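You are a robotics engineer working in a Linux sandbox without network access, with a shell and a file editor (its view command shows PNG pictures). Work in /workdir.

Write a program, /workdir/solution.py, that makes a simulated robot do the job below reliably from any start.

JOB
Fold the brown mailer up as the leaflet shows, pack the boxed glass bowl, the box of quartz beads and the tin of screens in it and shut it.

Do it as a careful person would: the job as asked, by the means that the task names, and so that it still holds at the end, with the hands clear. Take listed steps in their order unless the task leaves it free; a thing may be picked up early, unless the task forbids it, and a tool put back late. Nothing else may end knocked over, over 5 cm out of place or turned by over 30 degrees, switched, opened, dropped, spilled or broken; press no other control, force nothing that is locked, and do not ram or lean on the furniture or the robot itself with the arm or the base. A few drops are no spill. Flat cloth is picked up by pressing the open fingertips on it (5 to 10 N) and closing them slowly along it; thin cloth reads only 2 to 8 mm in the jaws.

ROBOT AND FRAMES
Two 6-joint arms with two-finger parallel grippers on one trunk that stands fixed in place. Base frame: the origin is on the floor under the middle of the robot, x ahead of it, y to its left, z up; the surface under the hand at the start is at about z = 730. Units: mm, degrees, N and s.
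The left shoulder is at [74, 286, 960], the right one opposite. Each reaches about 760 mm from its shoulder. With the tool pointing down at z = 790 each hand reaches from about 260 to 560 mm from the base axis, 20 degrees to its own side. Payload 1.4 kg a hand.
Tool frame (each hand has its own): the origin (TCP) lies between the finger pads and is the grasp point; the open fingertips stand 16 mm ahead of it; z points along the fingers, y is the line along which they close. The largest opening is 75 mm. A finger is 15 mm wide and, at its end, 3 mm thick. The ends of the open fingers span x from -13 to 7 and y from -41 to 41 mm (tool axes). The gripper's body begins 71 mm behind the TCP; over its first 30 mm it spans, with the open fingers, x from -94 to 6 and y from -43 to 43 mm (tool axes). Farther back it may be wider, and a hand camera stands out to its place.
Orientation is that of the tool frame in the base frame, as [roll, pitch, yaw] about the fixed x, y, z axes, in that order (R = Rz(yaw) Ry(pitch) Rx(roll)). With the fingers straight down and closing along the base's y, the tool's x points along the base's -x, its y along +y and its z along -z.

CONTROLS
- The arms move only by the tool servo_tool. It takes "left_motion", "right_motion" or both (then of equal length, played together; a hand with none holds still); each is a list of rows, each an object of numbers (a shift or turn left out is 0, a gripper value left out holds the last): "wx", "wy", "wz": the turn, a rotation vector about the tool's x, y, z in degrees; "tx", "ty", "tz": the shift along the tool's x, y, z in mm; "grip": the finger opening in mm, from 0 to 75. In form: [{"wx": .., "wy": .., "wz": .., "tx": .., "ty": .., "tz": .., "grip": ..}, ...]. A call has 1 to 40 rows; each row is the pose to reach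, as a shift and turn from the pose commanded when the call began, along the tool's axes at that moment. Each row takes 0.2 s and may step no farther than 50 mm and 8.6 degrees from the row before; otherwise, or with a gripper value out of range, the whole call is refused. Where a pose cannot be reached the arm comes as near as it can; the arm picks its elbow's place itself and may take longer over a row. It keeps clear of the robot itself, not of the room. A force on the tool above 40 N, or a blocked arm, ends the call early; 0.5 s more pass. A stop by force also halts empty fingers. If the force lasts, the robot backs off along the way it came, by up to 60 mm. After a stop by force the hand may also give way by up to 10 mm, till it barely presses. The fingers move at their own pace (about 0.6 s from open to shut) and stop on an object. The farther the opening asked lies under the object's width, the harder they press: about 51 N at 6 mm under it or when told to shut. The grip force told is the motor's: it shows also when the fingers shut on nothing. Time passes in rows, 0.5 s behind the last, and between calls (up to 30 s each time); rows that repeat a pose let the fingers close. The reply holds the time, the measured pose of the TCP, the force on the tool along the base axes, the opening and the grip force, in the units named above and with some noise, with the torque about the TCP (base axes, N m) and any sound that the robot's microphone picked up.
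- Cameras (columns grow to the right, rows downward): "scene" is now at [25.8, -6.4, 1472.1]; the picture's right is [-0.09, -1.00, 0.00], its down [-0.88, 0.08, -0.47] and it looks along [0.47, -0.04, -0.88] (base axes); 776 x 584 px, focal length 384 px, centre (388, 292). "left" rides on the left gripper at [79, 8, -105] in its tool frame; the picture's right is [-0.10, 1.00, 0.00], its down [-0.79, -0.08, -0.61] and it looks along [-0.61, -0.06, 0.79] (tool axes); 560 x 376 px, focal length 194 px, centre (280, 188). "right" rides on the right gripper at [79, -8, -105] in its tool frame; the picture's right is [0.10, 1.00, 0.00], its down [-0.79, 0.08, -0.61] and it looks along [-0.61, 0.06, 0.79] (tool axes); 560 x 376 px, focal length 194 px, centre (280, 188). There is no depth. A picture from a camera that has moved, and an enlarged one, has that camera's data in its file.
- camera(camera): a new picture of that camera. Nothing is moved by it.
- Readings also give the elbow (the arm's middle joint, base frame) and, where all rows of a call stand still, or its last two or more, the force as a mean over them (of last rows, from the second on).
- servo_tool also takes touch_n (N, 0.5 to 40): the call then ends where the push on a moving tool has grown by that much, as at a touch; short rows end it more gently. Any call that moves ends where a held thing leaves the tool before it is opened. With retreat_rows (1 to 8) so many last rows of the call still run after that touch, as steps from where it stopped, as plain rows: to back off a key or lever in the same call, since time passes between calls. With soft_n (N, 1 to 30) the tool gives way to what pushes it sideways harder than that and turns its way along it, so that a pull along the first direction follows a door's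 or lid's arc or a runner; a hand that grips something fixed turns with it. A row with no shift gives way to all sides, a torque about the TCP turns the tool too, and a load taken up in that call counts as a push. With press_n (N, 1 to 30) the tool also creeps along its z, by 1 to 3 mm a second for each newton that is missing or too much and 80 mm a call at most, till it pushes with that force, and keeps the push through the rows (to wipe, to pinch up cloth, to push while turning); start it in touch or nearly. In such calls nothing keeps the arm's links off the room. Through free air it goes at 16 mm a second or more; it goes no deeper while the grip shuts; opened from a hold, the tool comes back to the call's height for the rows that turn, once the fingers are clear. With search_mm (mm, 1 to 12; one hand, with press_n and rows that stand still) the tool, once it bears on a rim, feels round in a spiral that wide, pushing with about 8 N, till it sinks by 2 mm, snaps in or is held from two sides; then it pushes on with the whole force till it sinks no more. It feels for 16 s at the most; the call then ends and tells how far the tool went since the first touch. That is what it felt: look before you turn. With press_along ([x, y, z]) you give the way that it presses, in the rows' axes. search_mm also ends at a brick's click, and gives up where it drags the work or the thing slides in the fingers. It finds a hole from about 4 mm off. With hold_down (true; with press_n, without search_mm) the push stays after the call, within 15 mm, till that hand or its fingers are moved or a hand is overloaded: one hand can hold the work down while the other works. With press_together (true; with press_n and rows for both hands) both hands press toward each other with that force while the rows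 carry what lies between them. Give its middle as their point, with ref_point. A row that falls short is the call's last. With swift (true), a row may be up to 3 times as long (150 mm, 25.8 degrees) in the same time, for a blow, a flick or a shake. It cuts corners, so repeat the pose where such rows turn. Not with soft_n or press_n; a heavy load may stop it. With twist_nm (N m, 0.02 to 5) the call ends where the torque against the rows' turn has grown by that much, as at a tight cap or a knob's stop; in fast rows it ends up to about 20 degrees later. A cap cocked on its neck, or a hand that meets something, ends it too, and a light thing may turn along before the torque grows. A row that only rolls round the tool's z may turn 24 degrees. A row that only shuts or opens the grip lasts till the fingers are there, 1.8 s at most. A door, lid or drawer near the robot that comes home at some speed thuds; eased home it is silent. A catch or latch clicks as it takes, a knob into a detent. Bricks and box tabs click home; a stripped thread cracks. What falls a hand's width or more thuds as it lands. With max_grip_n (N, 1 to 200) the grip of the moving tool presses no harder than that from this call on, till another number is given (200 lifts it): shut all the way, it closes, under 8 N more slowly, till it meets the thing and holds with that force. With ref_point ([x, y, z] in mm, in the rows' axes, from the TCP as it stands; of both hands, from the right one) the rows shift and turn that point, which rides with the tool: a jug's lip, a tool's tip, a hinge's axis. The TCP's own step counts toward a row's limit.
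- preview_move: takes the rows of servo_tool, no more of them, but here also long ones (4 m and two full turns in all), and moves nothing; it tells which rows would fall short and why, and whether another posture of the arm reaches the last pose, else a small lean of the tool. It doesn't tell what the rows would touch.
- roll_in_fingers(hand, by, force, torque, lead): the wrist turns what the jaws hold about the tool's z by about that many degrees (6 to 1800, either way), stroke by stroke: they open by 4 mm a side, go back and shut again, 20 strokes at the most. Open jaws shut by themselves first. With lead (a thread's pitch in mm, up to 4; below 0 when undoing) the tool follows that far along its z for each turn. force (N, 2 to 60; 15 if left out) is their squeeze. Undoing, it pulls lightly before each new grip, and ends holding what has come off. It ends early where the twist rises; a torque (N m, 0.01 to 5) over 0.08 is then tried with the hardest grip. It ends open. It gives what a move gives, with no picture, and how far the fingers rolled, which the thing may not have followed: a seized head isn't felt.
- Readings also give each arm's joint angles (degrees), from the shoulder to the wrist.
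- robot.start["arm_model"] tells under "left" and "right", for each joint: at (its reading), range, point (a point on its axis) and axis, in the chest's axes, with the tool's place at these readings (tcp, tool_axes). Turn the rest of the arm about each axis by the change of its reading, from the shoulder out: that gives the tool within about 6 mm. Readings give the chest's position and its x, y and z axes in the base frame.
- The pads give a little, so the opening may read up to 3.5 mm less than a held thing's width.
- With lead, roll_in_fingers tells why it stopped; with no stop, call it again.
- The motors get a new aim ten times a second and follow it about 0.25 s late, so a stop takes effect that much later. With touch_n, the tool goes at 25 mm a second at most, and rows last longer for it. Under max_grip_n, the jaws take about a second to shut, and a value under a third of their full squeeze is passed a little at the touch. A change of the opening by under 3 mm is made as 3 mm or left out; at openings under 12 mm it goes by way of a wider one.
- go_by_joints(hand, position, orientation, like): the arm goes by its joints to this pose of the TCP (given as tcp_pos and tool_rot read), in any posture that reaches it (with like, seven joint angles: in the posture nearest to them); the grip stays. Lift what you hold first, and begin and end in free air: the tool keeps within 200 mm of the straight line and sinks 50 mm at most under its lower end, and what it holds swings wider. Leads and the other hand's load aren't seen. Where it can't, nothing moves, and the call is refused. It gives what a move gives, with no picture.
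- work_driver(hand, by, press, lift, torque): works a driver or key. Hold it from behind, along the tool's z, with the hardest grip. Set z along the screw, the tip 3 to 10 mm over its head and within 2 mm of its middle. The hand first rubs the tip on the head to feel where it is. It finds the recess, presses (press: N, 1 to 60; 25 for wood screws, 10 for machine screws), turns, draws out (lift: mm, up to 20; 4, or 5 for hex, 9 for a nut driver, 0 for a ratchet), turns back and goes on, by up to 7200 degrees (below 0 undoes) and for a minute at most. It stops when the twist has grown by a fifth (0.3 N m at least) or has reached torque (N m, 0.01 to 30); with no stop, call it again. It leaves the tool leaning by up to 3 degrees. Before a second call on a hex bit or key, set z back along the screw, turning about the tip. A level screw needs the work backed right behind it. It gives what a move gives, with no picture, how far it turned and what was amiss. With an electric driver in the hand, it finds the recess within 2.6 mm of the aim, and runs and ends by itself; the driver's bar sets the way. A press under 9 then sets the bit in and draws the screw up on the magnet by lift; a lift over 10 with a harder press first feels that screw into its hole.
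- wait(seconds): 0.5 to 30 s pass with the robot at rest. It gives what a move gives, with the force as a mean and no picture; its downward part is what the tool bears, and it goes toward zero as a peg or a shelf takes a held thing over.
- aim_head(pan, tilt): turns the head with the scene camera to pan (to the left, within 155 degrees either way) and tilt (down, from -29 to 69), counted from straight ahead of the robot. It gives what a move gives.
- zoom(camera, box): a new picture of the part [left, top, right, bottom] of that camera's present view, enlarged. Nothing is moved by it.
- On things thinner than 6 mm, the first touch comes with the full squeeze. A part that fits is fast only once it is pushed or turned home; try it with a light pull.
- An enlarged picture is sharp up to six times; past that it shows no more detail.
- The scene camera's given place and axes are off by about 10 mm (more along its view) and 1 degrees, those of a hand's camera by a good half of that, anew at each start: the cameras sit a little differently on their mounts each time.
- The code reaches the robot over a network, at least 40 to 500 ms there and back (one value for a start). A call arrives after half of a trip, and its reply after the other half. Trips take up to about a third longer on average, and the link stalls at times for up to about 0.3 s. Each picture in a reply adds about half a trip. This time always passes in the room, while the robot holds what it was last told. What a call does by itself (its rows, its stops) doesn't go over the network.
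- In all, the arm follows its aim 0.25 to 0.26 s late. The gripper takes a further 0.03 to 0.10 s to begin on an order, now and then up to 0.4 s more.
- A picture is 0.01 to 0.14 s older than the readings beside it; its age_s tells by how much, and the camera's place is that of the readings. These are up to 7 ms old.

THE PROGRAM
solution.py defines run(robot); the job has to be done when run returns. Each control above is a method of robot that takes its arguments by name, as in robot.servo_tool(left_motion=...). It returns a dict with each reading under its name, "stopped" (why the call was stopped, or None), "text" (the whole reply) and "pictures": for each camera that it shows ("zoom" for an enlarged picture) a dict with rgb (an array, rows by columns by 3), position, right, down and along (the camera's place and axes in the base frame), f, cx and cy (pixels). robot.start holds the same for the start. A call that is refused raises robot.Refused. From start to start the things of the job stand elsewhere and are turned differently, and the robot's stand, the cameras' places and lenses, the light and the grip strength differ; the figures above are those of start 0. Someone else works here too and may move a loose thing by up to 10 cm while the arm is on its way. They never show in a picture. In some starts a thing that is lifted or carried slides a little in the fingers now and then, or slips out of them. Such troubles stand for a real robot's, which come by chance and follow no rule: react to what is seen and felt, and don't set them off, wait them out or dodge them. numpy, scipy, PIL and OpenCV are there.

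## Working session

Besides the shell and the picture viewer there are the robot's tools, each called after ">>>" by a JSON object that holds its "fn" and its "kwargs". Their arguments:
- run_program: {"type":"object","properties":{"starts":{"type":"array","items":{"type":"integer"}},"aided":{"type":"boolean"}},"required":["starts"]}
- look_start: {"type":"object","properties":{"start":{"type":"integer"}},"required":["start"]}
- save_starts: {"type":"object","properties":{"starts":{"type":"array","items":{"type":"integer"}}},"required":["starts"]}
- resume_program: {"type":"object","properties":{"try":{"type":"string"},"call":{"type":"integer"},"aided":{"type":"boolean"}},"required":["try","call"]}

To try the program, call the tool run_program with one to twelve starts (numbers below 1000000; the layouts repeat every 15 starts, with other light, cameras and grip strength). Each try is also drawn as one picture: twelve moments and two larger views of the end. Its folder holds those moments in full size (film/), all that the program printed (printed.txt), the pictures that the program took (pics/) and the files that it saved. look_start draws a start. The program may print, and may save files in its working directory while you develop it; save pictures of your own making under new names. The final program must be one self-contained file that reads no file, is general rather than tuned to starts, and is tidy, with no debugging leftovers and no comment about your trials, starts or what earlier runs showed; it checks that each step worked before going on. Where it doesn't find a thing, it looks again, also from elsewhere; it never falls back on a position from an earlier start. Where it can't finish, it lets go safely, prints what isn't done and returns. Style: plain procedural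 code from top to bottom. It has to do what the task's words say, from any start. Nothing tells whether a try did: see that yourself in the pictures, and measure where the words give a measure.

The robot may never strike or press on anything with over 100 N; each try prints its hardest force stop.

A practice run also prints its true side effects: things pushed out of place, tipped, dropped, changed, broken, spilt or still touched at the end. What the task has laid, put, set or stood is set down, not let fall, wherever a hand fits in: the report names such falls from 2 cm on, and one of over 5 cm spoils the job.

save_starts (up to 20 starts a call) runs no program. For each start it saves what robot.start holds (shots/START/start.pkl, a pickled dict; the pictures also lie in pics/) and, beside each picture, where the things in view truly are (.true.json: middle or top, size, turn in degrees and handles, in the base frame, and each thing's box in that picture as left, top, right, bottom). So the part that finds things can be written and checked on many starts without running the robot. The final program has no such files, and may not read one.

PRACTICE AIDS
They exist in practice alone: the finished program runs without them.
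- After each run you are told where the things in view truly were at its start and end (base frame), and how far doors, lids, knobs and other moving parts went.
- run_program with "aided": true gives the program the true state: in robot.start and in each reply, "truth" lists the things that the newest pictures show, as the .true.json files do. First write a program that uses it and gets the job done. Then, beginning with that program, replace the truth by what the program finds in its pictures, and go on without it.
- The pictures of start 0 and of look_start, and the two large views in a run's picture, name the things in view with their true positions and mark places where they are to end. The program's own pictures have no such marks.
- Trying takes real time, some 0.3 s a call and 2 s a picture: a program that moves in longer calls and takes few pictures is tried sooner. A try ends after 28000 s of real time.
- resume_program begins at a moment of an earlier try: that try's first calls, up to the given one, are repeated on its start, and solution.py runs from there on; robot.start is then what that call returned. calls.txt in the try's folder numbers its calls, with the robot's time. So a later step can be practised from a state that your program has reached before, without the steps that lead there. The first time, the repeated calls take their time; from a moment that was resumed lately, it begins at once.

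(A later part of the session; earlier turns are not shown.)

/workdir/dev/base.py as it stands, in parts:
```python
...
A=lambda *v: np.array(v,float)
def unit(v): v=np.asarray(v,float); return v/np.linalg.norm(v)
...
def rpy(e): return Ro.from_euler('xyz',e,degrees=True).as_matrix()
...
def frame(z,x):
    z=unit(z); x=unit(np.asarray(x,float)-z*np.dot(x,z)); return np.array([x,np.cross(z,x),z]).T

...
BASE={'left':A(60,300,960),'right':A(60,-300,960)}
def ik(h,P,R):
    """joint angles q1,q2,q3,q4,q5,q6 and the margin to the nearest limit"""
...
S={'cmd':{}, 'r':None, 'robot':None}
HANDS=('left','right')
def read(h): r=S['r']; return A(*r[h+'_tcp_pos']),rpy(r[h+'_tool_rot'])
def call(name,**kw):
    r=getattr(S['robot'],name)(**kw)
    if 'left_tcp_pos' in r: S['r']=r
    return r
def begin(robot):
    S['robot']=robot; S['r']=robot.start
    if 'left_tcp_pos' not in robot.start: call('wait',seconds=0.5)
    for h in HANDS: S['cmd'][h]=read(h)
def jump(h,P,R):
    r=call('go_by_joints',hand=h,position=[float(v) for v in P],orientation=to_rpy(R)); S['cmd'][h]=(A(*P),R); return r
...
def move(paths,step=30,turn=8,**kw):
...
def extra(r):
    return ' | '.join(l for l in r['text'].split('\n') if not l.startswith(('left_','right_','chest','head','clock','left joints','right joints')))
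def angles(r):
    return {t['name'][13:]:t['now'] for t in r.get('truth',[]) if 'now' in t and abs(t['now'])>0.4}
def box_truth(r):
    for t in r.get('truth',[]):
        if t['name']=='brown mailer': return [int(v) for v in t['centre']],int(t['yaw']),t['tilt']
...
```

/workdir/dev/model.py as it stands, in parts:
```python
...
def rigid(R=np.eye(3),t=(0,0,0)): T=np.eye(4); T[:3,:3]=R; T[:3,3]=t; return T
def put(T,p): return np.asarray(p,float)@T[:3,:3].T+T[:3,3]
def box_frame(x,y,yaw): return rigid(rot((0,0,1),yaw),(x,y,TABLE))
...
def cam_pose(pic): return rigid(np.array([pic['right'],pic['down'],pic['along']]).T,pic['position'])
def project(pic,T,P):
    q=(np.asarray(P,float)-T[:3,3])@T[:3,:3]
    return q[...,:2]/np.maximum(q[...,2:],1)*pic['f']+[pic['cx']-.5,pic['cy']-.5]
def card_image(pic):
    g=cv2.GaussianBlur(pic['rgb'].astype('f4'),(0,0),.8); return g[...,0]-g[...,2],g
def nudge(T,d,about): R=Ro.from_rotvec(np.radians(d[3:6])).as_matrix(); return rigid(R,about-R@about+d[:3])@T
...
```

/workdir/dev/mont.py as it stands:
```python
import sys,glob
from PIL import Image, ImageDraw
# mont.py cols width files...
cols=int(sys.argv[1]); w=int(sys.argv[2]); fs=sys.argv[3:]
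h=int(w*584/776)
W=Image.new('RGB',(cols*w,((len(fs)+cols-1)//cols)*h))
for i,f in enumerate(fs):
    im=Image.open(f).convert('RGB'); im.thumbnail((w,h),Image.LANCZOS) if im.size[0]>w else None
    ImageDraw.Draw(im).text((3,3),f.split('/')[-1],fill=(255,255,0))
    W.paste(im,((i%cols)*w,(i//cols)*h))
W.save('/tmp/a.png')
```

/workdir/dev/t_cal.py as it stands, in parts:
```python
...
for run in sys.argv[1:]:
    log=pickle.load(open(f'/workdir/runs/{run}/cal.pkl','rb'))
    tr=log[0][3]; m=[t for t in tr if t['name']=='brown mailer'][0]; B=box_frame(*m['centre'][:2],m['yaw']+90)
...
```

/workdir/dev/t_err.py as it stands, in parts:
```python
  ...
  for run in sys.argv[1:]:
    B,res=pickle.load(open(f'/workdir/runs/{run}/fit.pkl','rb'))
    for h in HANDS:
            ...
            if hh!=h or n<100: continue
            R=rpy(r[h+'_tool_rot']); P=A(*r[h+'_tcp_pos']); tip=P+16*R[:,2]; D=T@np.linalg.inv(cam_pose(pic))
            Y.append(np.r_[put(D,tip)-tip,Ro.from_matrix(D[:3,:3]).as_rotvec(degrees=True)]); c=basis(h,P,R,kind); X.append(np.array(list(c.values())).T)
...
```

```bash
cd /workdir; cat > dev/calib.py <<'EOF'

# ---------------------------------------------------------------- the arms' errors
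def joint_axes(h,T):
    R=T[:3,:3]; W=put(T,(-44,0,-166.3)); q,_=ik(h,T[:3,3],R); az,sh=np.radians(q[:2])
    e=A(np.cos(az),np.sin(az),0); n=A(-e[1],e[0],0); Z=A(0,0,1); f=unit(R[:,2]-n*(R[:,2]@n)); S0=BASE[h]+20*e
    return [(Z,BASE[h]),(n,S0),(n,S0+264*(np.sin(sh)*e+np.cos(sh)*Z)),(n,W-74*f),(np.cross(f,n),W),(R[:,2],W)]
def sag(h,T,ax):
    p=[a[1] for a in ax]; W=p[4]
    loads=[(1.47,(p[1]+p[2])/2,1),(0.98,(p[2]+p[3])/2,2),(0.47,(p[3]+W)/2,3),(0.4,W,4),(0.7,put(T,(-36,0,-96)),5)]
    return A(0,.03,.06,.36,1.15,0)*[sum(np.cross(c-o,A(0,0,-9.81e-3*m))@a for m,c,k in loads if k>=j) for j,(a,o) in enumerate(ax)]
def true_tool(h,T,err,ax=None,sg=None):
    ax=ax or joint_axes(h,T); dq=err[:6]+(sag(h,T,ax) if sg is None else sg)
    for (a,p),d in zip(ax[::-1],dq[::-1]):
        R=cv2.Rodrigues(a*np.radians(d))[0]; T=rigid(R,p-R@p)@T
    return nudge(T,err[6:12],BASE[h])
def mount(pic,T,err): M=np.linalg.inv(T)@cam_pose(pic); return M@nudge(np.eye(4),err[12:18],np.zeros(3))
def true_camera(h,T,pic,err): return true_tool(h,T,err)@mount(pic,T,err)
def read_for(h,T,err):
    C=T
    for _ in range(3): C=T@np.linalg.inv(true_tool(h,C,err))@C
    return C
ERR_SPREAD=A(1,1,1,2,2,3, 4,4,4,.7,1,.7, 4,4,12,1,1,1)
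TIP_SEEN=A(5.5,0,16)
def find_tip(pics):
    g=np.max([card_image(p)[0] for p in pics],axis=0)[130:200,255:305]
    g=cv2.resize(g,None,fx=8,fy=8,interpolation=cv2.INTER_CUBIC)
    dark=g<(np.median(g[:80])+np.percentile(g[-120:,170:230],50))/2
    _,lab=cv2.connectedComponents(dark.astype('u1')); blob=lab==np.bincount(lab[-1][lab[-1]>0]).argmax()
    top=np.flatnonzero(blob.any(1))[0]; col=np.nonzero(blob[top+8:top+32])[1].mean()
    return A(255+(col+.5)/8-.5,130+top/8-.5)
def fit_errors(h,views,tip,pic):
    """views: (read tool pose, picture, camera pose found in the picture)"""
    pre=[(T,joint_axes(h,T)) for T,_,_ in views]; pre=[(T,ax,sag(h,T,ax)) for T,ax in pre]
    def res(err):
        o=[err/ERR_SPREAD*.6]
        for (T,ax,sg),(_,p,C) in zip(pre,views):
            M=mount(p,T,err); G=true_tool(h,T,err,ax,sg); D=C@np.linalg.inv(G@M); tp=put(G,(0,0,16))
            o+=[put(D,tp)-tp,5*np.degrees(cv2.Rodrigues(D[:3,:3])[0].ravel())]
        if tip is not None: o.append((project(pic,M,TIP_SEEN)-tip)*[2,1.5])
        return np.concatenate(o)
    r=least_squares(res,np.zeros(18),loss='soft_l1'); return r.x,r.fun[18:18+6*len(views)].reshape(-1,6)
EOF
cat > dev/t_cal2.py <<'EOF'
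for f in ('base','model','calib'): exec(open(f'/workdir/dev/{f}.py').read())
import sys
np.set_printoptions(precision=2,suppress=True,linewidth=200)
for run in sys.argv[1:]:
    B,res=pickle.load(open(f'/workdir/runs/{run}/fit.pkl','rb')); log=pickle.load(open(f'/workdir/runs/{run}/cal.pkl','rb')); E={}
    for h in HANDS:
        views=[(rigid(rpy(r[h+'_tool_rot']),r[h+'_tcp_pos']),pic,T) for hh,r,pic,cmd,T,n,rms,dd in res if hh==h and n>100]
        pics=[l[2] for l in log if l[0]==h]; tip=find_tip(pics)
        err,e=fit_errors(h,views,None,pics[0]); M=mount(views[0][1],views[0][0],err)
        d=M[:3,:3]@A((tip[0]+.5-280)/194.1,(tip[1]+.5-188)/194.1,1); hit=M[:3,3]+d*(16-M[2,3])/d[2]
        print(run,h,'tip',tip,find_tip(pics[:5]),'hit',hit,'rms',e.std(0)); 
        err,e=fit_errors(h,views,tip,pics[0]); print('   ',err,e.std(0)); E[h]=err
        for k in (4,6,8):
            o=[]
            for s in range(3):
                e2,_=fit_errors(h,views[s*8:s*8+k],tip,pics[0])
                o+=[put(true_tool(h,T,e2),(0,0,16))-put(true_tool(h,T,err),(0,0,16)) for T,_,_ in views]
            print('   ',k,np.sqrt(np.mean(np.square(o),0)),np.abs(o).max(0))
    pickle.dump(E,open(f'/workdir/runs/{run}/err.pkl','wb'))
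EOF
time python3 dev/t_cal2.py 009_start0 009_start8
```

```text
009_start0 left tip [271.68 170.88] [271.73 171.  ] hit [ 5.41 -0.71 16.  ] rms [0.58 0.74 0.49 0.46 0.5  0.63]
    [-0.01 -0.01 -0.25 -1.79  0.55  0.07 -8.33 -2.58 -1.17  0.07 -0.7   0.    6.56 -1.85  0.64  0.37 -0.32  0.97] [0.58 0.75 0.48 0.46 0.5  0.63]
    4 [1.19 0.93 1.35] [2.77 1.53 2.72]
    6 [0.99 0.61 0.34] [1.92 1.31 0.92]
    8 [0.86 0.73 0.7 ] [1.81 1.6  1.57]
009_start0 right tip [277.83 173.25] [277.71 173.25] hit [ 5.23 -0.05 16.  ] rms [0.63 0.79 0.55 0.44 0.4  0.57]
    [ 0.12  0.11  0.29  0.49  0.01 -2.62  7.08  1.   -0.31 -0.08 -0.75  0.06  2.87 -2.91  2.09  0.74 -0.44 -0.48] [0.61 0.81 0.55 0.44 0.4  0.58]
    4 [0.75 0.99 0.71] [1.92 2.2  2.05]
    6 [0.61 0.84 0.76] [1.07 1.88 1.62]
    8 [0.48 0.42 0.71] [1.21 0.97 1.43]
009_start8 left tip [280.28 160.12] [280.28 160.25] hit [ 3.67 -0.78 16.  ] rms [0.41 0.65 0.4  0.55 0.69 0.48]
    [-0.17  0.13 -0.21 -0.19  0.31 -1.8  -0.58  1.98 -1.67  0.22 -0.89 -0.08 -1.22  4.09 -2.17 -0.53 -0.03 -0.25] [0.39 0.69 0.41 0.55 0.68 0.48]
    4 [0.62 0.72 1.1 ] [1.67 1.7  2.96]
    6 [0.59 0.78 0.95] [1.21 1.79 2.22]
    8 [0.42 0.38 0.81] [1.05 0.8  1.55]
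009_start8 right tip [280.74 157.38] [280.61 157.38] hit [ 4.82 -0.89 16.  ] rms [0.6  0.74 0.56 0.59 0.36 0.73]
    [-0.23  0.19  0.35 -0.56  1.1  -1.81 -0.93  1.66 -2.42 -0.16 -1.23 -0.11  0.13  4.12 18.61 -0.19 -0.11  0.08] [0.62 0.74 0.57 0.59 0.36 0.73]
    4 [1.08 1.4  1.62] [2.02 3.42 4.33]
    6 [0.3  0.72 1.36] [0.7  1.56 2.75]
    8 [0.39 1.06 1.25] [0.87 2.02 2.2 ]
real	0m25.746s
user	0m25.676s
sys	0m0.172s
```

```bash
cd /workdir
cat > dev/motion.py <<'EOF'

# ---------------------------------------------------------------- true poses
def read_T(h): P,R=read(h); return rigid(R,P)
def now(h): return true_tool(h,read_T(h),S['err'][h])
def tool(p,z,x,off=(0,0,16)):
    R=frame(z,x); return rigid(R,A(*p)-R@A(*off))
def cmd_of(h,T): C=read_for(h,S['B']@T,S['err'][h]); return C[:3,3],C[:3,:3]
def go(left=None,right=None,**kw):
    paths={}
    for h,L in (('left',left),('right',right)):
        if L is None: continue
        L=L if isinstance(L,list) else [L]
        paths[h]=[(*cmd_of(h,t[0]),t[1]) if isinstance(t,tuple) else cmd_of(h,t) for t in L]
    r=move(paths,**kw)
    for h in paths:
        for k in r:
            if k.startswith(h+' hand out of reach'): print('SHORT',h,r[k]); S['cmd'][h]=read(h)
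    return r
def hop(h,T): return jump(h,*cmd_of(h,T))
def tip(h,off=(0,0,16)): return put(np.linalg.inv(S['B'])@now(h),off)
def tell(tag,h,off=(0,0,16)):
    r=S['r']; print(tag,h[0],tip(h,off),'F',S['B'][:3,:3].T@A(*r[h+'_ft_force']),extra(r)[:150],angles(r),box_truth(r))
def sind(a): return np.sin(np.radians(a))
def cosd(a): return np.cos(np.radians(a))
EOF
cat > dev/mk.sh <<'EOF'
cd /workdir; cat dev/base.py dev/model.py dev/calib.py dev/motion.py dev/exp.py > solution.py
EOF
cat > dev/exp.py <<'EOF'
def run(robot):
    begin(robot); S['cam']=robot.start['pictures']['scene']
    S['err']=pickle.load(open('/workdir/runs/009_start0/err.pkl','rb')); S['B']=box_frame(441,68,7)
    H=lambda z:tool((30,-70,z),(0,.7,-1),(0,-1,0),(-5,0,16))
    hop('right',H(60)); go(right=[(H(60),0),H(15),H(-3)]); tell('hold','right',(-5,0,16))
    off=(0,2.3,16)
    L=lambda x,z:tool((x,45,z),(.2,0,-1),(0,1,0),off)
    hop('left',L(-129,60)); go([(L(-129,60),0),L(-129,8)]); tell('above','left',off)
    go(L(-129,-2)); tell('down','left',off)
    go([L(-124,-1),L(-119,-.5)]); tell('in','left',off)
    call('zoom',camera='left',box=[220,130,340,210])
    for a in (5,10,20,30,40,50):
        go(L(-61.5-57*cosd(a),57*sind(a)+1)); tell(a,'left',off)
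        if a in (10,30,50): call('zoom',camera='left',box=[190,110,370,230])
    go(L(-150,45)); tell('off','left',off)
    call('wait',seconds=5); tell('wait','left',off)
EOF
sh dev/mk.sh
```

```text
(no output)
```

>>> {"fn": "run_program", "kwargs": {"starts": [0], "aided": true}}

```text
start 0: the program ran to its end; ended at 26 s after 18 calls; force stops 0; side effects: spares mailer is still touched; picture: runs/010_start0/film.png
truly, at the start (base frame, mm): brown mailer middle [441.0, 68.0, 731.0], turned -83.0 degrees; boxed glass bowl middle [322.0, -175.0, 742.0], turned 13.0 degrees; brown mailer inside top [445.0, 68.0, 733.0], turned -83.0 degrees; box of quartz beads middle [299.0, -296.0, 739.0], turned -43.0 degrees; tin of screens middle [421.0, -313.0, 739.0], turned -63.0 degrees; brown mailer front wall middle [349.0, 57.0, 731.0], turned to 0.0 degrees (shut 90.0, open 0.0); brown mailer right front ear middle [364.0, -65.0, 731.0], turned to -0.0 degrees (shut 90.0, open 0.0); brown mailer left front ear middle [336.0, 178.0, 731.0], turned to -0.0 degrees (shut 90.0, open 0.0); brown mailer right inner wall middle [464.0, -130.0, 731.0], turned to 0.0 degrees (shut 90.0, open 0.0); brown mailer right wall top middle [460.0, -96.0, 731.0], turned to 0.0 degrees (shut 90.0, open 0.0); brown mailer right outer wall middle [456.0, -62.0, 731.0], turned to 0.0 degrees (shut 90.0, open 0.0); brown mailer left outer wall middle [426.0, 197.0, 731.0], turned to 0.0 degrees (shut 90.0, open 0.0); brown mailer left wall top middle [422.0, 231.0, 731.0], turned to 0.0 degrees (shut 90.0, open 0.0); mailer leaflet middle [649.0, -285.0, 863.0], turned -90.0 degrees; brown mailer back wall middle [534.0, 78.0, 731.0], turned to -0.0 degrees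 (shut 90.0, open 0.0); brown mailer left inner wall middle [418.0, 265.0, 731.0], turned to 0.0 degrees (shut 90.0, open 0.0)
truly, at the end (base frame, mm): brown mailer middle [441.0, 68.0, 731.0], turned -83.0 degrees; boxed glass bowl middle [322.0, -175.0, 742.0], turned 13.0 degrees; brown mailer inside top [445.0, 69.0, 733.0], turned -83.0 degrees; box of quartz beads middle [299.0, -296.0, 739.0], turned -43.0 degrees; tin of screens middle [421.0, -313.0, 739.0], turned -63.0 degrees; brown mailer right outer wall middle [457.0, -61.0, 732.0], turned to 0.0 degrees (shut 90.0, open 0.0); brown mailer right back ear middle [547.0, -43.0, 732.0], turned to 0.0 degrees (shut 90.0, open 0.0); brown mailer right wall top middle [461.0, -96.0, 732.0], turned to -0.0 degrees (shut 90.0, open 0.0); brown mailer front wall middle [349.0, 57.0, 732.0], turned to 0.0 degrees (shut 90.0, open 0.0); brown mailer back wall middle [534.0, 79.0, 731.0], turned to 0.0 degrees (shut 90.0, open 0.0); brown mailer right inner wall middle [465.0, -130.0, 732.0], turned to -0.0 degrees (shut 90.0, open 0.0); brown mailer left front ear middle [336.0, 179.0, 732.0], turned to -0.0 degrees (shut 90.0, open 0.0); brown mailer right front ear middle [365.0, -64.0, 732.0], turned to 0.0 degrees (shut 90.0, open 0.0); brown mailer right lid wing middle [638.0, -20.0, 731.0], turned to 0.0 degrees (shut 90.0, open 0.0); brown mailer lid middle [624.0, 90.0, 732.0], turned to -0.0 degrees (shut 90.0, open 0.0); brown mailer left outer wall middle [426.0, 197.0, 732.0], turned to -0.0 degrees (shut 90.0, open 0.0)
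truly, parts that move: brown mailer front wall turns from 90 (shut) to 0 (open) degrees: 0 at the start, 0 to 0 on the way, 0 at the end; brown mailer right front ear turns from 90 (shut) to 0 (open) degrees: -0 at the start, -0 to -0 on the way, 0 at the end; brown mailer left front ear turns from 90 (shut) to 0 (open) degrees: -0 at the start, -0 to -0 on the way, -0 at the end; brown mailer right inner wall turns from 90 (shut) to 0 (open) degrees: 0 at the start, 0 to 0 on the way, -0 at the end; brown mailer right wall top turns from 90 (shut) to 0 (open) degrees: 0 at the start, 0 to 0 on the way, -0 at the end; brown mailer right outer wall turns from 90 (shut) to 0 (open) degrees: 0 at the start, 0 to 0 on the way, 0 at the end; brown mailer left outer wall turns from 90 (shut) to 0 (open) degrees: 0 at the start, 0 to 0 on the way, -0 at the end; brown mailer left wall top turns from 90 (shut) to 0 (open) degrees: 0 at the start, 0 to 0 on the way, -0 at the end
hold r [ 28.7 -69.2   6.5] F [-7.  -5.  15.2]  {} ([441, 68, 731], -83, 0)
above l [-131.3   45.6   10. ] F [-0.   1.4  1.6]  {} ([441, 68, 731], -83, 0)
down l [-130.7   45.8    0.1] F [-0.1  0.8  2.4]  {} ([441, 68, 731], -83, 0)
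in l [-129.1   47.    -0.6] F [-6.2  0.7  7.7]  {} ([441, 68, 731], -83, 0)
5 l [-123.6   47.     4.4] F [ 0.3 -1.6 -1.3]  {} ([441, 68, 731], -83, 0)
10 l [-120.8   45.7    9.1] F [-0.4 -0.9 -2.2]  {} ([441, 68, 731], -83, 0)
20 l [-117.3   44.6   18.5] F [-0.3 -1.5 -2.3]  {} ([441, 68, 731], -83, 0)
30 l [-114.5   43.9   26.7] F [-0.2 -0.4 -1.8]  {} ([441, 68, 731], -83, 0)
40 l [-108.    44.5   36. ] F [-0.8 -0.7 -2.9]  {} ([441, 68, 731], -83, 0)
50 l [-101.9   45.    43.2] F [-1.4  1.3 -1.4]  {} ([441, 68, 731], -83, 0)
off l [-153.5   42.9   45.5] F [ 1.3 -4.5 -1.9]  {} ([441, 68, 731], -83, 0)
wait l [-153.6   43.1   45.5] F [ 1.4 -2.6 -1.4]  {} ([441, 68, 731], -83, 0)
```

```bash
cd /workdir; cat > dev/exp.py <<'EOF'
def run(robot):
    begin(robot); S['cam']=robot.start['pictures']['scene']
    S['err']=pickle.load(open('/workdir/runs/009_start0/err.pkl','rb')); S['B']=box_frame(441,68,7)
    H=lambda z:tool((30,-70,z),(0,.7,-1),(0,-1,0),(-5,0,16))
    hop('right',H(60)); go(right=[(H(60),0),H(15),H(-3)])
    L=lambda x,z,w:tool((x,45,z),(.12,0,-1),(0,1,0),(0,-w/2,16))
    hop('left',L(-127,60,70)); go([(L(-127,60,70),70),L(-127,8,70)]); tell('above','left',(0,-35,16))
    go(L(-127,-2,70)); tell('down','left',(0,-35,16))
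    go((L(-127,-2,70),46)); off=(0,-23,16); tell('in','left',off); print(S['r']['left_width'])
    call('zoom',camera='left',box=[190,110,370,230])
    for a in (5,10,20,30,40,50):
        go(L(-61.5-54*cosd(a),56*sind(a)+1,46)); tell(a,'left',off)
        if a in (10,30,50): call('zoom',camera='left',box=[190,110,370,230])
    go(L(-150,45,46)); tell('off','left',off)
    call('wait',seconds=5); tell('wait','left',off)
    go(L(-150,105,46))
    H=lambda y:tool((30,y,-1),(0,.7,-1),(0,-1,0),(-5,0,16))
    go(right=H(-100),step=10); tell('drag','right',(-5,0,16))
EOF
sh dev/mk.sh
```

```text
(no output)
```

>>> {"fn": "run_program", "kwargs": {"starts": [0], "aided": true}}

```text
start 0: the program ran to its end; ended at 29 s after 20 calls; force stops 0; side effects: spares mailer is still touched; picture: runs/011_start0/film.png
truly, at the start (base frame, mm): brown mailer middle [441.0, 68.0, 731.0], turned -83.0 degrees; boxed glass bowl middle [322.0, -175.0, 742.0], turned 13.0 degrees; brown mailer inside top [445.0, 68.0, 733.0], turned -83.0 degrees; box of quartz beads middle [299.0, -296.0, 739.0], turned -43.0 degrees; tin of screens middle [421.0, -313.0, 739.0], turned -63.0 degrees; brown mailer front wall middle [349.0, 57.0, 731.0], turned to 0.0 degrees (shut 90.0, open 0.0); brown mailer right front ear middle [364.0, -65.0, 731.0], turned to -0.0 degrees (shut 90.0, open 0.0); brown mailer left front ear middle [336.0, 178.0, 731.0], turned to -0.0 degrees (shut 90.0, open 0.0); brown mailer right inner wall middle [464.0, -130.0, 731.0], turned to 0.0 degrees (shut 90.0, open 0.0); brown mailer right wall top middle [460.0, -96.0, 731.0], turned to 0.0 degrees (shut 90.0, open 0.0); brown mailer right outer wall middle [456.0, -62.0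, 731.0], turned to 0.0 degrees (shut 90.0, open 0.0); brown mailer left outer wall middle [426.0, 197.0, 731.0], turned to 0.0 degrees (shut 90.0, open 0.0); brown mailer left wall top middle [422.0, 231.0, 731.0], turned to 0.0 degrees (shut 90.0, open 0.0); mailer leaflet middle [649.0, -285.0, 863.0], turned -90.0 degrees; brown mailer back wall middle [534.0, 78.0, 731.0], turned to -0.0 degrees (shut 90.0, open 0.0); brown mailer left inner wall middle [418.0, 265.0, 731.0], turned to 0.0 degrees (shut 90.0, open 0.0)
truly, at the end (base frame, mm): brown mailer middle [442.0, 61.0, 731.0], turned -83.0 degrees; boxed glass bowl middle [322.0, -175.0, 742.0], turned 13.0 degrees; brown mailer inside top [446.0, 62.0, 733.0], turned -83.0 degrees; box of quartz beads middle [299.0, -296.0, 739.0], turned -43.0 degrees; tin of screens middle [421.0, -313.0, 739.0], turned -63.0 degrees; brown mailer right outer wall middle [459.0, -67.0, 732.0], turned to 0.0 degrees (shut 90.0, open 0.0); brown mailer right back ear middle [549.0, -48.0, 732.0], turned to 0.0 degrees (shut 90.0, open 0.0); brown mailer right wall top middle [463.0, -102.0, 732.0], turned to -0.0 degrees (shut 90.0, open 0.0); brown mailer back wall middle [534.0, 73.0, 731.0], turned to 0.0 degrees (shut 90.0, open 0.0); brown mailer right inner wall middle [468.0, -136.0, 732.0], turned to -0.0 degrees (shut 90.0, open 0.0); brown mailer right front ear middle [367.0, -72.0, 732.0], turned to 0.0 degrees (shut 90.0, open 0.0); brown mailer front wall middle [350.0, 49.0, 732.0], turned to 0.1 degrees (shut 90.0, open 0.0); brown mailer left front ear middle [335.0, 171.0, 731.0], turned to 0.0 degrees (shut 90.0, open 0.0); brown mailer right lid wing middle [640.0, -24.0, 732.0], turned to 0.0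 degrees (shut 90.0, open 0.0); brown mailer lid middle [625.0, 85.0, 731.0], turned to 0.0 degrees (shut 90.0, open 0.0); brown mailer left outer wall middle [425.0, 190.0, 731.0], turned to 0.0 degrees (shut 90.0, open 0.0)
truly, parts that move: brown mailer front wall turns from 90 (shut) to 0 (open) degrees: 0 at the start, 0 to 0.1 on the way, 0.1 at the end; brown mailer right front ear turns from 90 (shut) to 0 (open) degrees: -0 at the start, -0 to -0 on the way, 0 at the end; brown mailer left front ear turns from 90 (shut) to 0 (open) degrees: -0 at the start, -0 to -0 on the way, 0 at the end; brown mailer right inner wall turns from 90 (shut) to 0 (open) degrees: 0 at the start, 0 to 0 on the way, -0 at the end; brown mailer right wall top turns from 90 (shut) to 0 (open) degrees: 0 at the start, 0 to 0 on the way, -0 at the end; brown mailer right outer wall turns from 90 (shut) to 0 (open) degrees: 0 at the start, 0 to 0 on the way, 0 at the end; brown mailer left outer wall turns from 90 (shut) to 0 (open) degrees: 0 at the start, 0 to 0 on the way, 0 at the end; brown mailer left wall top turns from 90 (shut) to 0 (open) degrees: 0 at the start, 0 to 0 on the way, -0 at the end
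above l [-129.8   45.8   10.5] F [0.  0.9 1.8]  {} ([441, 68, 731], -83, 0)
down l [-128.9   46.    -0.2] F [-1.7  1.7  1.6]  {} ([441, 68, 731], -83, 0)
in l [-120.2   48.3    0.8] F [-1.3  1.9  1.5]  {} ([443, 69, 731], -84, 0)
46.0
5 l [-119.8   47.1    4.8] F [ 0.4 -0.8 -1.4]  {} ([443, 69, 731], -84, 0)
10 l [-117.1   45.9    8.9] F [ 0.1 -0.5 -0.7]  {} ([443, 69, 731], -84, 0)
20 l [-114.2   44.    18.7] F [ 2.9 -4.  -2.3]  {} ([443, 69, 731], -84, 0)
30 l [-111.4   44.4   26.8] F [ 0.4 -1.8 -2.6]  {} ([443, 69, 731], -84, 0)
40 l [-105.4   44.6   35.5] F [-0.7  0.3 -2.9]  {} ([443, 69, 731], -84, 0)
50 l [-99.   44.6  43.4] F [-0.6 -0.8 -3.3]  {} ([443, 69, 731], -84, 0)
off l [-153.5   42.6   45.7] F [ 2.4 -3.  -2.2]  {} ([443, 69, 731], -84, 0)
wait l [-153.7   42.9   45.7] F [ 2.2 -1.4 -0.9]  {} ([443, 69, 731], -84, 0)
drag r [ 32.4 -83.9   8.3] F [-3.2  3.2  5. ]  {} ([442, 62, 731], -83, 0)
```

```bash
cd /workdir; python3 dev/mont.py 2 560 runs/011_start0/pics/0*zoom.png
```

```text
(no output)
```

View /tmp/a.png

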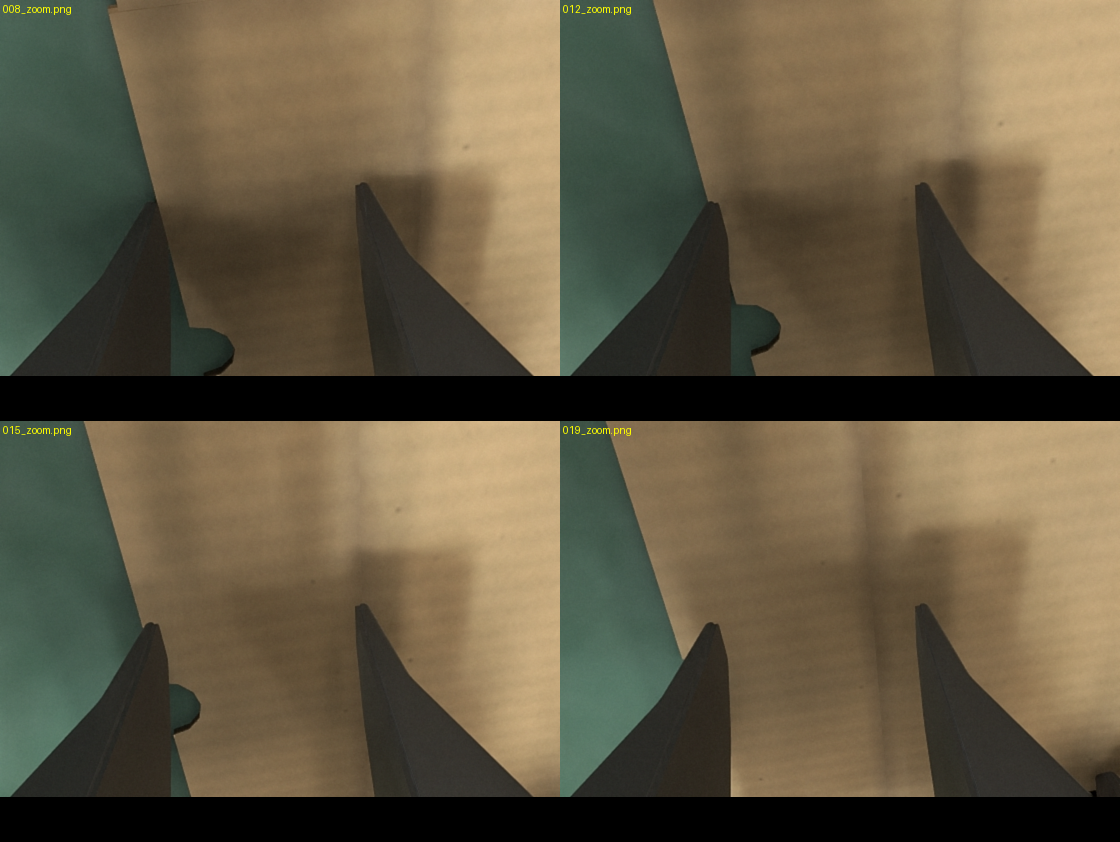

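```bash
cd /workdir; cat >> dev/base.py <<'EOF'
LOG=[]
_call=call
def call(name,**kw):
    r=_call(name,**kw)
    LOG.append((name,{k:v for k,v in kw.items()},{k:v for k,v in r.items() if k!='pictures'},dict(S['cmd']))); return r
def dump(): pickle.dump(LOG,open('log.pkl','wb'))
EOF
cat > dev/exp.py <<'EOF'
def run(robot):
    begin(robot); S['cam']=robot.start['pictures']['scene']
    S['err']=pickle.load(open('/workdir/runs/009_start0/err.pkl','rb')); S['B']=box_frame(441,68,7)
    D=[]
    def rec(h): call('wait',seconds=.5); D.append((h,S['cmd'][h],{k:v for k,v in S['r'].items() if k!='pictures'}))
    # stiffness: left tip on the bare mat
    L=lambda d:tool(A(-130,200,0)+d,(0,0,-1),(-1,0,0))
    hop('left',L(A(0,0,60))); go([(L(A(0,0,60)),0),L(A(0,0,8))])
    for d in [(0,0,0),(0,0,-3),(0,0,-6),(0,0,-10),(8,0,-10),(-8,0,-10),(0,8,-10),(0,-8,-10),(0,0,-10),(0,0,5)]:
        go(L(A(*d))); rec('left'); tell(d,'left')
    go(L(A(0,0,80)))
    # hold with two open tips
    H=lambda y,z,x=0:tool((x,y,z),(0,.3,-1),(0,-1,0),(6,0,16))
    hop('right',H(-50,60)); go(right=[(H(-50,60),70),H(-50,12)])
    for z in (0,-4): go(right=H(-50,z)); rec('right'); tell(z,'right',(6,0,16))
    for y in (-60,-70,-80,-70,-60,-50,-40,-30):
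        go(right=H(y,-4),step=5); rec('right'); tell(y,'right',(6,0,16))
    pickle.dump(D,open('stiff.pkl','wb'))
EOF
sh dev/mk.sh
```

```text
(no output)
```

>>> {"fn": "run_program", "kwargs": {"starts": [0], "aided": true}}

```text
start 0: the program ran to its end; ended at 62 s after 45 calls; force stops 0; side effects: spares mailer is still touched; picture: runs/012_start0/film.png
truly, at the start (base frame, mm): brown mailer middle [441.0, 68.0, 731.0], turned -83.0 degrees; boxed glass bowl middle [322.0, -175.0, 742.0], turned 13.0 degrees; brown mailer inside top [445.0, 68.0, 733.0], turned -83.0 degrees; box of quartz beads middle [299.0, -296.0, 739.0], turned -43.0 degrees; tin of screens middle [421.0, -313.0, 739.0], turned -63.0 degrees; brown mailer front wall middle [349.0, 57.0, 731.0], turned to 0.0 degrees (shut 90.0, open 0.0); brown mailer right front ear middle [364.0, -65.0, 731.0], turned to -0.0 degrees (shut 90.0, open 0.0); brown mailer left front ear middle [336.0, 178.0, 731.0], turned to -0.0 degrees (shut 90.0, open 0.0); brown mailer right inner wall middle [464.0, -130.0, 731.0], turned to 0.0 degrees (shut 90.0, open 0.0); brown mailer right wall top middle [460.0, -96.0, 731.0], turned to 0.0 degrees (shut 90.0, open 0.0); brown mailer right outer wall middle [456.0, -62.0, 731.0], turned to 0.0 degrees (shut 90.0, open 0.0); brown mailer left outer wall middle [426.0, 197.0, 731.0], turned to 0.0 degrees (shut 90.0, open 0.0); brown mailer left wall top middle [422.0, 231.0, 731.0], turned to 0.0 degrees (shut 90.0, open 0.0); mailer leaflet middle [649.0, -285.0, 863.0], turned -90.0 degrees; brown mailer back wall middle [534.0, 78.0, 731.0], turned to -0.0 degrees (shut 90.0, open 0.0); brown mailer left inner wall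 middle [418.0, 265.0, 731.0], turned to 0.0 degrees (shut 90.0, open 0.0)
truly, at the end (base frame, mm): brown mailer middle [440.0, 74.0, 731.0], turned -83.0 degrees; boxed glass bowl middle [322.0, -175.0, 742.0], turned 13.0 degrees; brown mailer inside top [444.0, 75.0, 733.0], turned -83.0 degrees; box of quartz beads middle [299.0, -296.0, 739.0], turned -43.0 degrees; tin of screens middle [421.0, -313.0, 739.0], turned -63.0 degrees; brown mailer right outer wall middle [455.0, -55.0, 731.0], turned to 0.0 degrees (shut 90.0, open 0.0); brown mailer front wall middle [348.0, 63.0, 732.0], turned to 0.1 degrees (shut 90.0, open 0.0); brown mailer back wall middle [532.0, 85.0, 731.0], turned to -0.0 degrees (shut 90.0, open 0.0); brown mailer right wall top middle [459.0, -90.0, 732.0], turned to 0.0 degrees (shut 90.0, open 0.0); brown mailer right front ear middle [363.0, -58.0, 732.0], turned to 0.0 degrees (shut 90.0, open 0.0); brown mailer right back ear middle [545.0, -37.0, 732.0], turned to 0.0 degrees (shut 90.0, open 0.0); brown mailer left front ear middle [334.0, 185.0, 732.0], turned to -0.0 degrees (shut 90.0, open 0.0); brown mailer right inner wall middle [463.0, -124.0, 732.0], turned to -0.0 degrees (shut 90.0, open 0.0); brown mailer left inner wall middle [416.0, 272.0, 732.0], turned to 0.0 degrees (shut 90.0, open 0.0); brown mailer left wall top middle [420.0, 238.0, 732.0], turned to 0.0 degrees (shut 90.0, open 0.0); brown mailer left outer wall middle [424.0, 203.0, 732.0], turned to 0.0 degrees (shut 90.0, open 0.0)
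truly, parts that move: brown mailer front wall turns from 90 (shut) to 0 (open) degrees: 0 at the start, 0 to 0.1 on the way, 0.1 at the end; brown mailer right front ear turns from 90 (shut) to 0 (open) degrees: -0 at the start, -0 to -0 on the way, 0 at the end; brown mailer left front ear turns from 90 (shut) to 0 (open) degrees: -0 at the start, -0 to -0 on the way, -0 at the end; brown mailer right inner wall turns from 90 (shut) to 0 (open) degrees: 0 at the start, 0 to 0 on the way, -0 at the end; brown mailer right wall top turns from 90 (shut) to 0 (open) degrees: 0 at the start, 0 to 0 on the way, 0 at the end; brown mailer right outer wall turns from 90 (shut) to 0 (open) degrees: 0 at the start, 0 to 0 on the way, 0 at the end; brown mailer left outer wall turns from 90 (shut) to 0 (open) degrees: 0 at the start, 0 to 0 on the way, 0 at the end; brown mailer left wall top turns from 90 (shut) to 0 (open) degrees: 0 at the start, 0 to 0 on the way, 0 at the end
(0, 0, 0) l [-130.3  199.8   -0.4] F [-1.5 -0.2  2.4]  {} ([441, 68, 731], -83, 0)
(0, 0, -3) l [-130.5  199.9   -0.8] F [ 0.2  0.6 11.3]  {} ([441, 68, 731], -83, 0)
(0, 0, -6) l [-130.8  200.5   -1.5] F [ 1.8 -0.2 23.2]  {} ([441, 68, 731], -83, 0)
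(0, 0, -10) l [-134.5  201.3   -3.3] F [ 2.6  0.4 30.1]  {} ([441, 68, 731], -83, 0)
(8, 0, -10) l [-132.7  201.8   -2.2] F [ 1.  -1.2 29. ]  {} ([441, 68, 731], -83, 0)
(-8, 0, -10) l [-136.3  201.    -4.3] F [ 6.1  1.4 30.3]  {} ([441, 68, 731], -83, 0)
(0, 8, -10) l [-134.8  202.7   -4. ] F [ 2.3 -1.4 29.8]  {} ([441, 68, 731], -83, 0)
(0, -8, -10) l [-134.7  199.7   -3.3] F [ 1.6  3.9 28.8]  {} ([441, 68, 731], -83, 0)
(0, 0, -10) l [-133.9  201.1   -2.5] F [ 4.6 -0.3 28.6]  {} ([441, 68, 731], -83, 0)
(0, 0, 5) l [-132.4  200.4    4.8] F [-0.   0.5 -1.5]  {} ([441, 68, 731], -83, 0)
0 r [ -1.4 -49.6   2.4] F [-1.6 -0.2  2.6]  {} ([441, 68, 731], -83, 0)
-4 r [ -1.8 -49.9   1. ] F [-5.6 -3.6  9.7]  {} ([441, 68, 731], -83, 0)
-60 r [  0.2 -52.9   1.3] F [2.6 2.9 7.7]  {} ([441, 68, 731], -83, 0)
-70 r [  1.  -55.4   1.5] F [2.3 4.7 5.9]  {} ([441, 67, 731], -83, 0)
-80 r [  1.2 -62.8   1.7] F [2.8 6.1 4.6]  {} ([441, 63, 731], -82, 0)
-70 r [  1.1 -61.7   1.3] F [-4.7 -1.8  8.3]  {} ([441, 62, 731], -82, 0)
-60 r [ -0.6 -58.5   0.9] F [-5.  -2.8  8.7]  {} ([441, 62, 731], -82, 0)
-50 r [ -0.7 -57.1   1.3] F [-4.9 -5.4  6.9]  {} ([441, 63, 731], -82, 0)
-40 r [ -0.9 -50.6   1.3] F [-4.5 -5.6  8.2]  {} ([441, 67, 731], -83, 0)
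-30 r [ -1.7 -40.3   1.4] F [-3.5 -4.8  7.7]  {} ([440, 74, 731], -83, 0)
```

```bash
cd /workdir; cat > dev/t_stiff.py <<'EOF'
for f in ('base','model','calib'): exec(open(f'/workdir/dev/{f}.py').read())
np.set_printoptions(precision=2,suppress=True,linewidth=200)
D=pickle.load(open('/workdir/runs/012_start0/stiff.pkl','rb'))
X=[];Y=[]
for h,cmd,r in D:
    T=rigid(rpy(r[h+'_tool_rot']),r[h+'_tcp_pos']); dq=ik(h,T[:3,3],T[:3,:3])[0]-ik(h,*cmd)[0]
    F=A(*r[h+'_ft_force']); M=A(*r[h+'_torque'])
    tau=A(*[(M+np.cross(T[:3,3]-p,F)*1e-3)@a for a,p in joint_axes(h,T)])
    print(h[0],dq,tau); X.append(np.radians(dq)); Y.append(tau)
X=np.array(X);Y=np.array(Y); print((X*Y).sum(0)/(X*X).sum(0))
EOF
python3 dev/t_stiff.py
```

```text
l [-0.01  0.1   0.   -0.04 -0.05 -0.12] [-0.14 -0.25  0.38  0.41 -0.15 -0.03]
l [-0.04 -0.37 -0.14  0.69  0.02 -0.14] [ 0.17 -2.58 -1.19  0.39  0.02 -0.01]
l [ 0.18 -0.79 -0.26  1.4  -0.13 -0.12] [ 0.1  -5.66 -3.2   0.41 -0.13 -0.03]
l [ 0.11 -1.21 -0.12  2.41 -0.12 -0.08] [ 0.27 -7.19 -3.96  0.66 -0.07  0.01]
l [ 0.24 -1.02 -0.26  3.89 -0.62 -0.02] [-0.14 -6.76 -3.26  1.07 -0.45 -0.11]
l [ 0.2  -0.89 -0.71  1.79  0.13  0.39] [ 0.76 -7.46 -5.04  0.22  0.09  0.04]
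l [-0.34 -1.1  -0.06  1.89 -1.43 -0.54] [-0.15 -7.02 -3.91  0.69 -0.48 -0.07]
l [ 0.2  -1.06 -0.29  2.99  1.46  0.81] [ 1.01 -6.53 -2.96  1.1   0.44  0.15]
l [-0.16 -1.47 -0.09  2.4   0.17  0.24] [ 0.23 -7.22 -4.71  0.18 -0.05  0.04]
l [-0.22 -0.2   0.47 -0.15  0.16  0.17] [ 0.07  0.31  0.18 -0.07  0.13  0.06]
r [ 0.12 -0.66  0.73 -0.21  0.01  0.03] [ 0.4  -0.8  -0.01  0.45  0.19  0.07]
r [ 0.14 -0.76  0.27  0.61 -0.06  0.08] [ 0.1  -3.18 -0.08  1.52  0.11  0.17]
r [ 0.29 -0.48 -0.29 -0.15  0.98  0.67] [ 0.49 -4.34 -3.1  -0.95  0.27 -0.04]
r [ 0.29 -0.55 -0.05 -1.46  2.82  0.91] [ 1.27 -3.63 -2.92 -1.11  0.56  0.01]
r [ 0.34 -0.68  0.24 -2.09  3.4   1.11] [ 1.78 -3.18 -2.96 -1.31  0.84  0.02]
r [ 0.05 -0.64  0.07 -0.75  1.85  0.38] [ 0.46 -2.89 -0.34  1.03  0.37  0.21]
r [-0.01 -0.82  0.43  0.08  0.54 -0.15] [ 0.24 -2.83 -0.09  1.33  0.22  0.16]
r [-0.25 -0.81  0.26  1.43 -1.   -0.57] [-0.84 -1.72  0.79  1.71 -0.25  0.11]
r [-0.28 -0.75  0.13  2.02 -1.78 -0.43] [-1.05 -2.35  0.42  1.72 -0.39  0.17]
r [-0.1  -0.83  0.27  2.   -2.03 -0.26] [-0.91 -2.37  0.11  1.46 -0.34  0.09]
[146.2  300.49 221.5   23.39  13.58   1.58]
```

```bash
cd /workdir; cat > dev/exp.py <<'EOF'
def run(robot):
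    begin(robot); S['cam']=robot.start['pictures']['scene']
    S['err']=pickle.load(open('/workdir/runs/009_start0/err.pkl','rb')); S['B']=box_frame(441,68,7)
    H=lambda y,z,x=25:tool((x,y,z),(0,.45,-1),(0,-1,0),(6,0,16))
    hop('right',H(-50,60)); go(right=[(H(-50,60),60),H(-50,12),H(-50,-6)]); tell('hold','right',(6,0,16))
    L=lambda x,z,w:tool((x,35,z),(.1,0,-1),(0,1,0),(0,-w/2,16))
    hop('left',L(-126,60,70)); go([(L(-126,60,70),70),L(-126,8,70),L(-126,-1,70)]); tell('down','left',(0,-35,16))
    go((L(-126,-1.5,70),36)); off=(0,-18,16); tell('in','left',off)
    call('zoom',camera='left',box=[190,110,370,230])
    for a in (3,6,10,20,30,40,50):
        go(L(-61.5-47*cosd(a),58*sind(a)+1,36)); tell(a,'left',off)
        if a in (10,30,50): call('zoom',camera='left',box=[190,110,370,230])
    go(L(-150,45,36)); tell('off','left',off)
    call('wait',seconds=5); tell('wait','left',off)
EOF
sh dev/mk.sh
```

```text
(no output)
```

>>> {"fn": "run_program", "kwargs": {"starts": [0], "aided": true}}

```text
start 0: the program crashed; ended at 4 s after 3 calls; force stops 0; side effects: spares mailer is still touched; picture: runs/013_start0/film.png
truly, at the start (base frame, mm): brown mailer middle [441.0, 68.0, 731.0], turned -83.0 degrees; boxed glass bowl middle [322.0, -175.0, 742.0], turned 13.0 degrees; brown mailer inside top [445.0, 68.0, 733.0], turned -83.0 degrees; box of quartz beads middle [299.0, -296.0, 739.0], turned -43.0 degrees; tin of screens middle [421.0, -313.0, 739.0], turned -63.0 degrees; brown mailer front wall middle [349.0, 57.0, 731.0], turned to 0.0 degrees (shut 90.0, open 0.0); brown mailer right front ear middle [364.0, -65.0, 731.0], turned to -0.0 degrees (shut 90.0, open 0.0); brown mailer left front ear middle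 [336.0, 178.0, 731.0], turned to -0.0 degrees (shut 90.0, open 0.0); brown mailer right inner wall middle [464.0, -130.0, 731.0], turned to 0.0 degrees (shut 90.0, open 0.0); brown mailer right wall top middle [460.0, -96.0, 731.0], turned to 0.0 degrees (shut 90.0, open 0.0); brown mailer right outer wall middle [456.0, -62.0, 731.0], turned to 0.0 degrees (shut 90.0, open 0.0); brown mailer left outer wall middle [426.0, 197.0, 731.0], turned to 0.0 degrees (shut 90.0, open 0.0); brown mailer left wall top middle [422.0, 231.0, 731.0], turned to 0.0 degrees (shut 90.0, open 0.0); mailer leaflet middle [649.0, -285.0, 863.0], turned -90.0 degrees; brown mailer back wall middle [534.0, 78.0, 731.0], turned to -0.0 degrees (shut 90.0, open 0.0); brown mailer left inner wall middle [418.0, 265.0, 731.0], turned to 0.0 degrees (shut 90.0, open 0.0)
truly, at the end (base frame, mm): brown mailer middle [441.0, 68.0, 731.0], turned -83.0 degrees; boxed glass bowl middle [322.0, -175.0, 742.0], turned 13.0 degrees; brown mailer inside top [445.0, 68.0, 733.0], turned -83.0 degrees; box of quartz beads middle [299.0, -296.0, 739.0], turned -43.0 degrees; tin of screens middle [421.0, -313.0, 739.0], turned -63.0 degrees; brown mailer right outer wall middle [456.0, -62.0, 732.0], turned to 0.0 degrees (shut 90.0, open 0.0); brown mailer back wall middle [534.0, 78.0, 731.0], turned to 0.0 degrees (shut 90.0, open 0.0); brown mailer right back ear middle [546.0, -43.0, 732.0], turned to 0.0 degrees (shut 90.0, open 0.0); brown mailer right wall top middle [460.0, -96.0, 732.0], turned to -0.0 degrees (shut 90.0, open 0.0); brown mailer front wall middle [349.0, 57.0, 732.0], turned to 0.0 degrees (shut 90.0, open 0.0); brown mailer right front ear middle [364.0, -65.0, 732.0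], turned to 0.0 degrees (shut 90.0, open 0.0); brown mailer right inner wall middle [464.0, -130.0, 732.0], turned to -0.0 degrees (shut 90.0, open 0.0); brown mailer lid middle [624.0, 89.0, 732.0], turned to -0.0 degrees (shut 90.0, open 0.0); brown mailer right lid wing middle [638.0, -20.0, 732.0], turned to 0.0 degrees (shut 90.0, open 0.0); brown mailer left outer wall middle [426.0, 197.0, 732.0], turned to 0.0 degrees (shut 90.0, open 0.0); brown mailer left back ear middle [518.0, 200.0, 732.0], turned to 0.0 degrees (shut 90.0, open 0.0)
truly, parts that move: brown mailer front wall turns from 90 (shut) to 0 (open) degrees: 0 at the start, 0 to 0 on the way, 0 at the end; brown mailer right front ear turns from 90 (shut) to 0 (open) degrees: -0 at the start, -0 to -0 on the way, 0 at the end; brown mailer left front ear turns from 90 (shut) to 0 (open) degrees: -0 at the start, -0 to -0 on the way, -0 at the end; brown mailer right inner wall turns from 90 (shut) to 0 (open) degrees: 0 at the start, 0 to 0 on the way, -0 at the end; brown mailer right wall top turns from 90 (shut) to 0 (open) degrees: 0 at the start, 0 to 0 on the way, -0 at the end; brown mailer right outer wall turns from 90 (shut) to 0 (open) degrees: 0 at the start, 0 to 0 on the way, 0 at the end; brown mailer left outer wall turns from 90 (shut) to 0 (open) degrees: 0 at the start, 0 to 0 on the way, 0 at the end; brown mailer left wall top turns from 90 (shut) to 0 (open) degrees: 0 at the start, 0 to 0 on the way, 0 at the end
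hold r [ 24.7 -51.2   0.8] F [-7.  -3.3 10.5]  {} ([441, 68, 731], -83, 0)
Traceback (most recent call last):
  File "solution.py", line 243, in run
    hop('left',L(-126,60,70)); go([(L(-126,60,70),70),L(-126,8,70),L(-126,-1,70)]); tell('down','left',(0,-35,16))
    ~~~^^^^^^^^^^^^^^^^^^^^^^
  File "solution.py", line 231, in hop
    def hop(h,T): return jump(h,*cmd_of(h,T))
                         ~~~~^^^^^^^^^^^^^^^^
  File "solution.py", line 41, in jump
    r=call('go_by_joints',hand=h,position=[float(v) for v in P],orientation=to_rpy(R)); S['cmd'][h]=(A(*P),R); return r
  File "solution.py", line 88, in call
    r=_call(name,**kw)
  File "solution.py", line 33, in call
    r=getattr(S['robot'],name)(**kw)
Refused: it found no way there; nothing moved
```

```bash
cd /workdir; sed -i 's/x=25:tool((x,y,z),(0,.45,-1)/x=45:tool((x,y,z),(0,.6,-1)/; s/H(-50,/H(-60,/g; s/tool((x,35,z)/tool((x,60,z)/' dev/exp.py; sh dev/mk.sh
```

```text
(no output)
```

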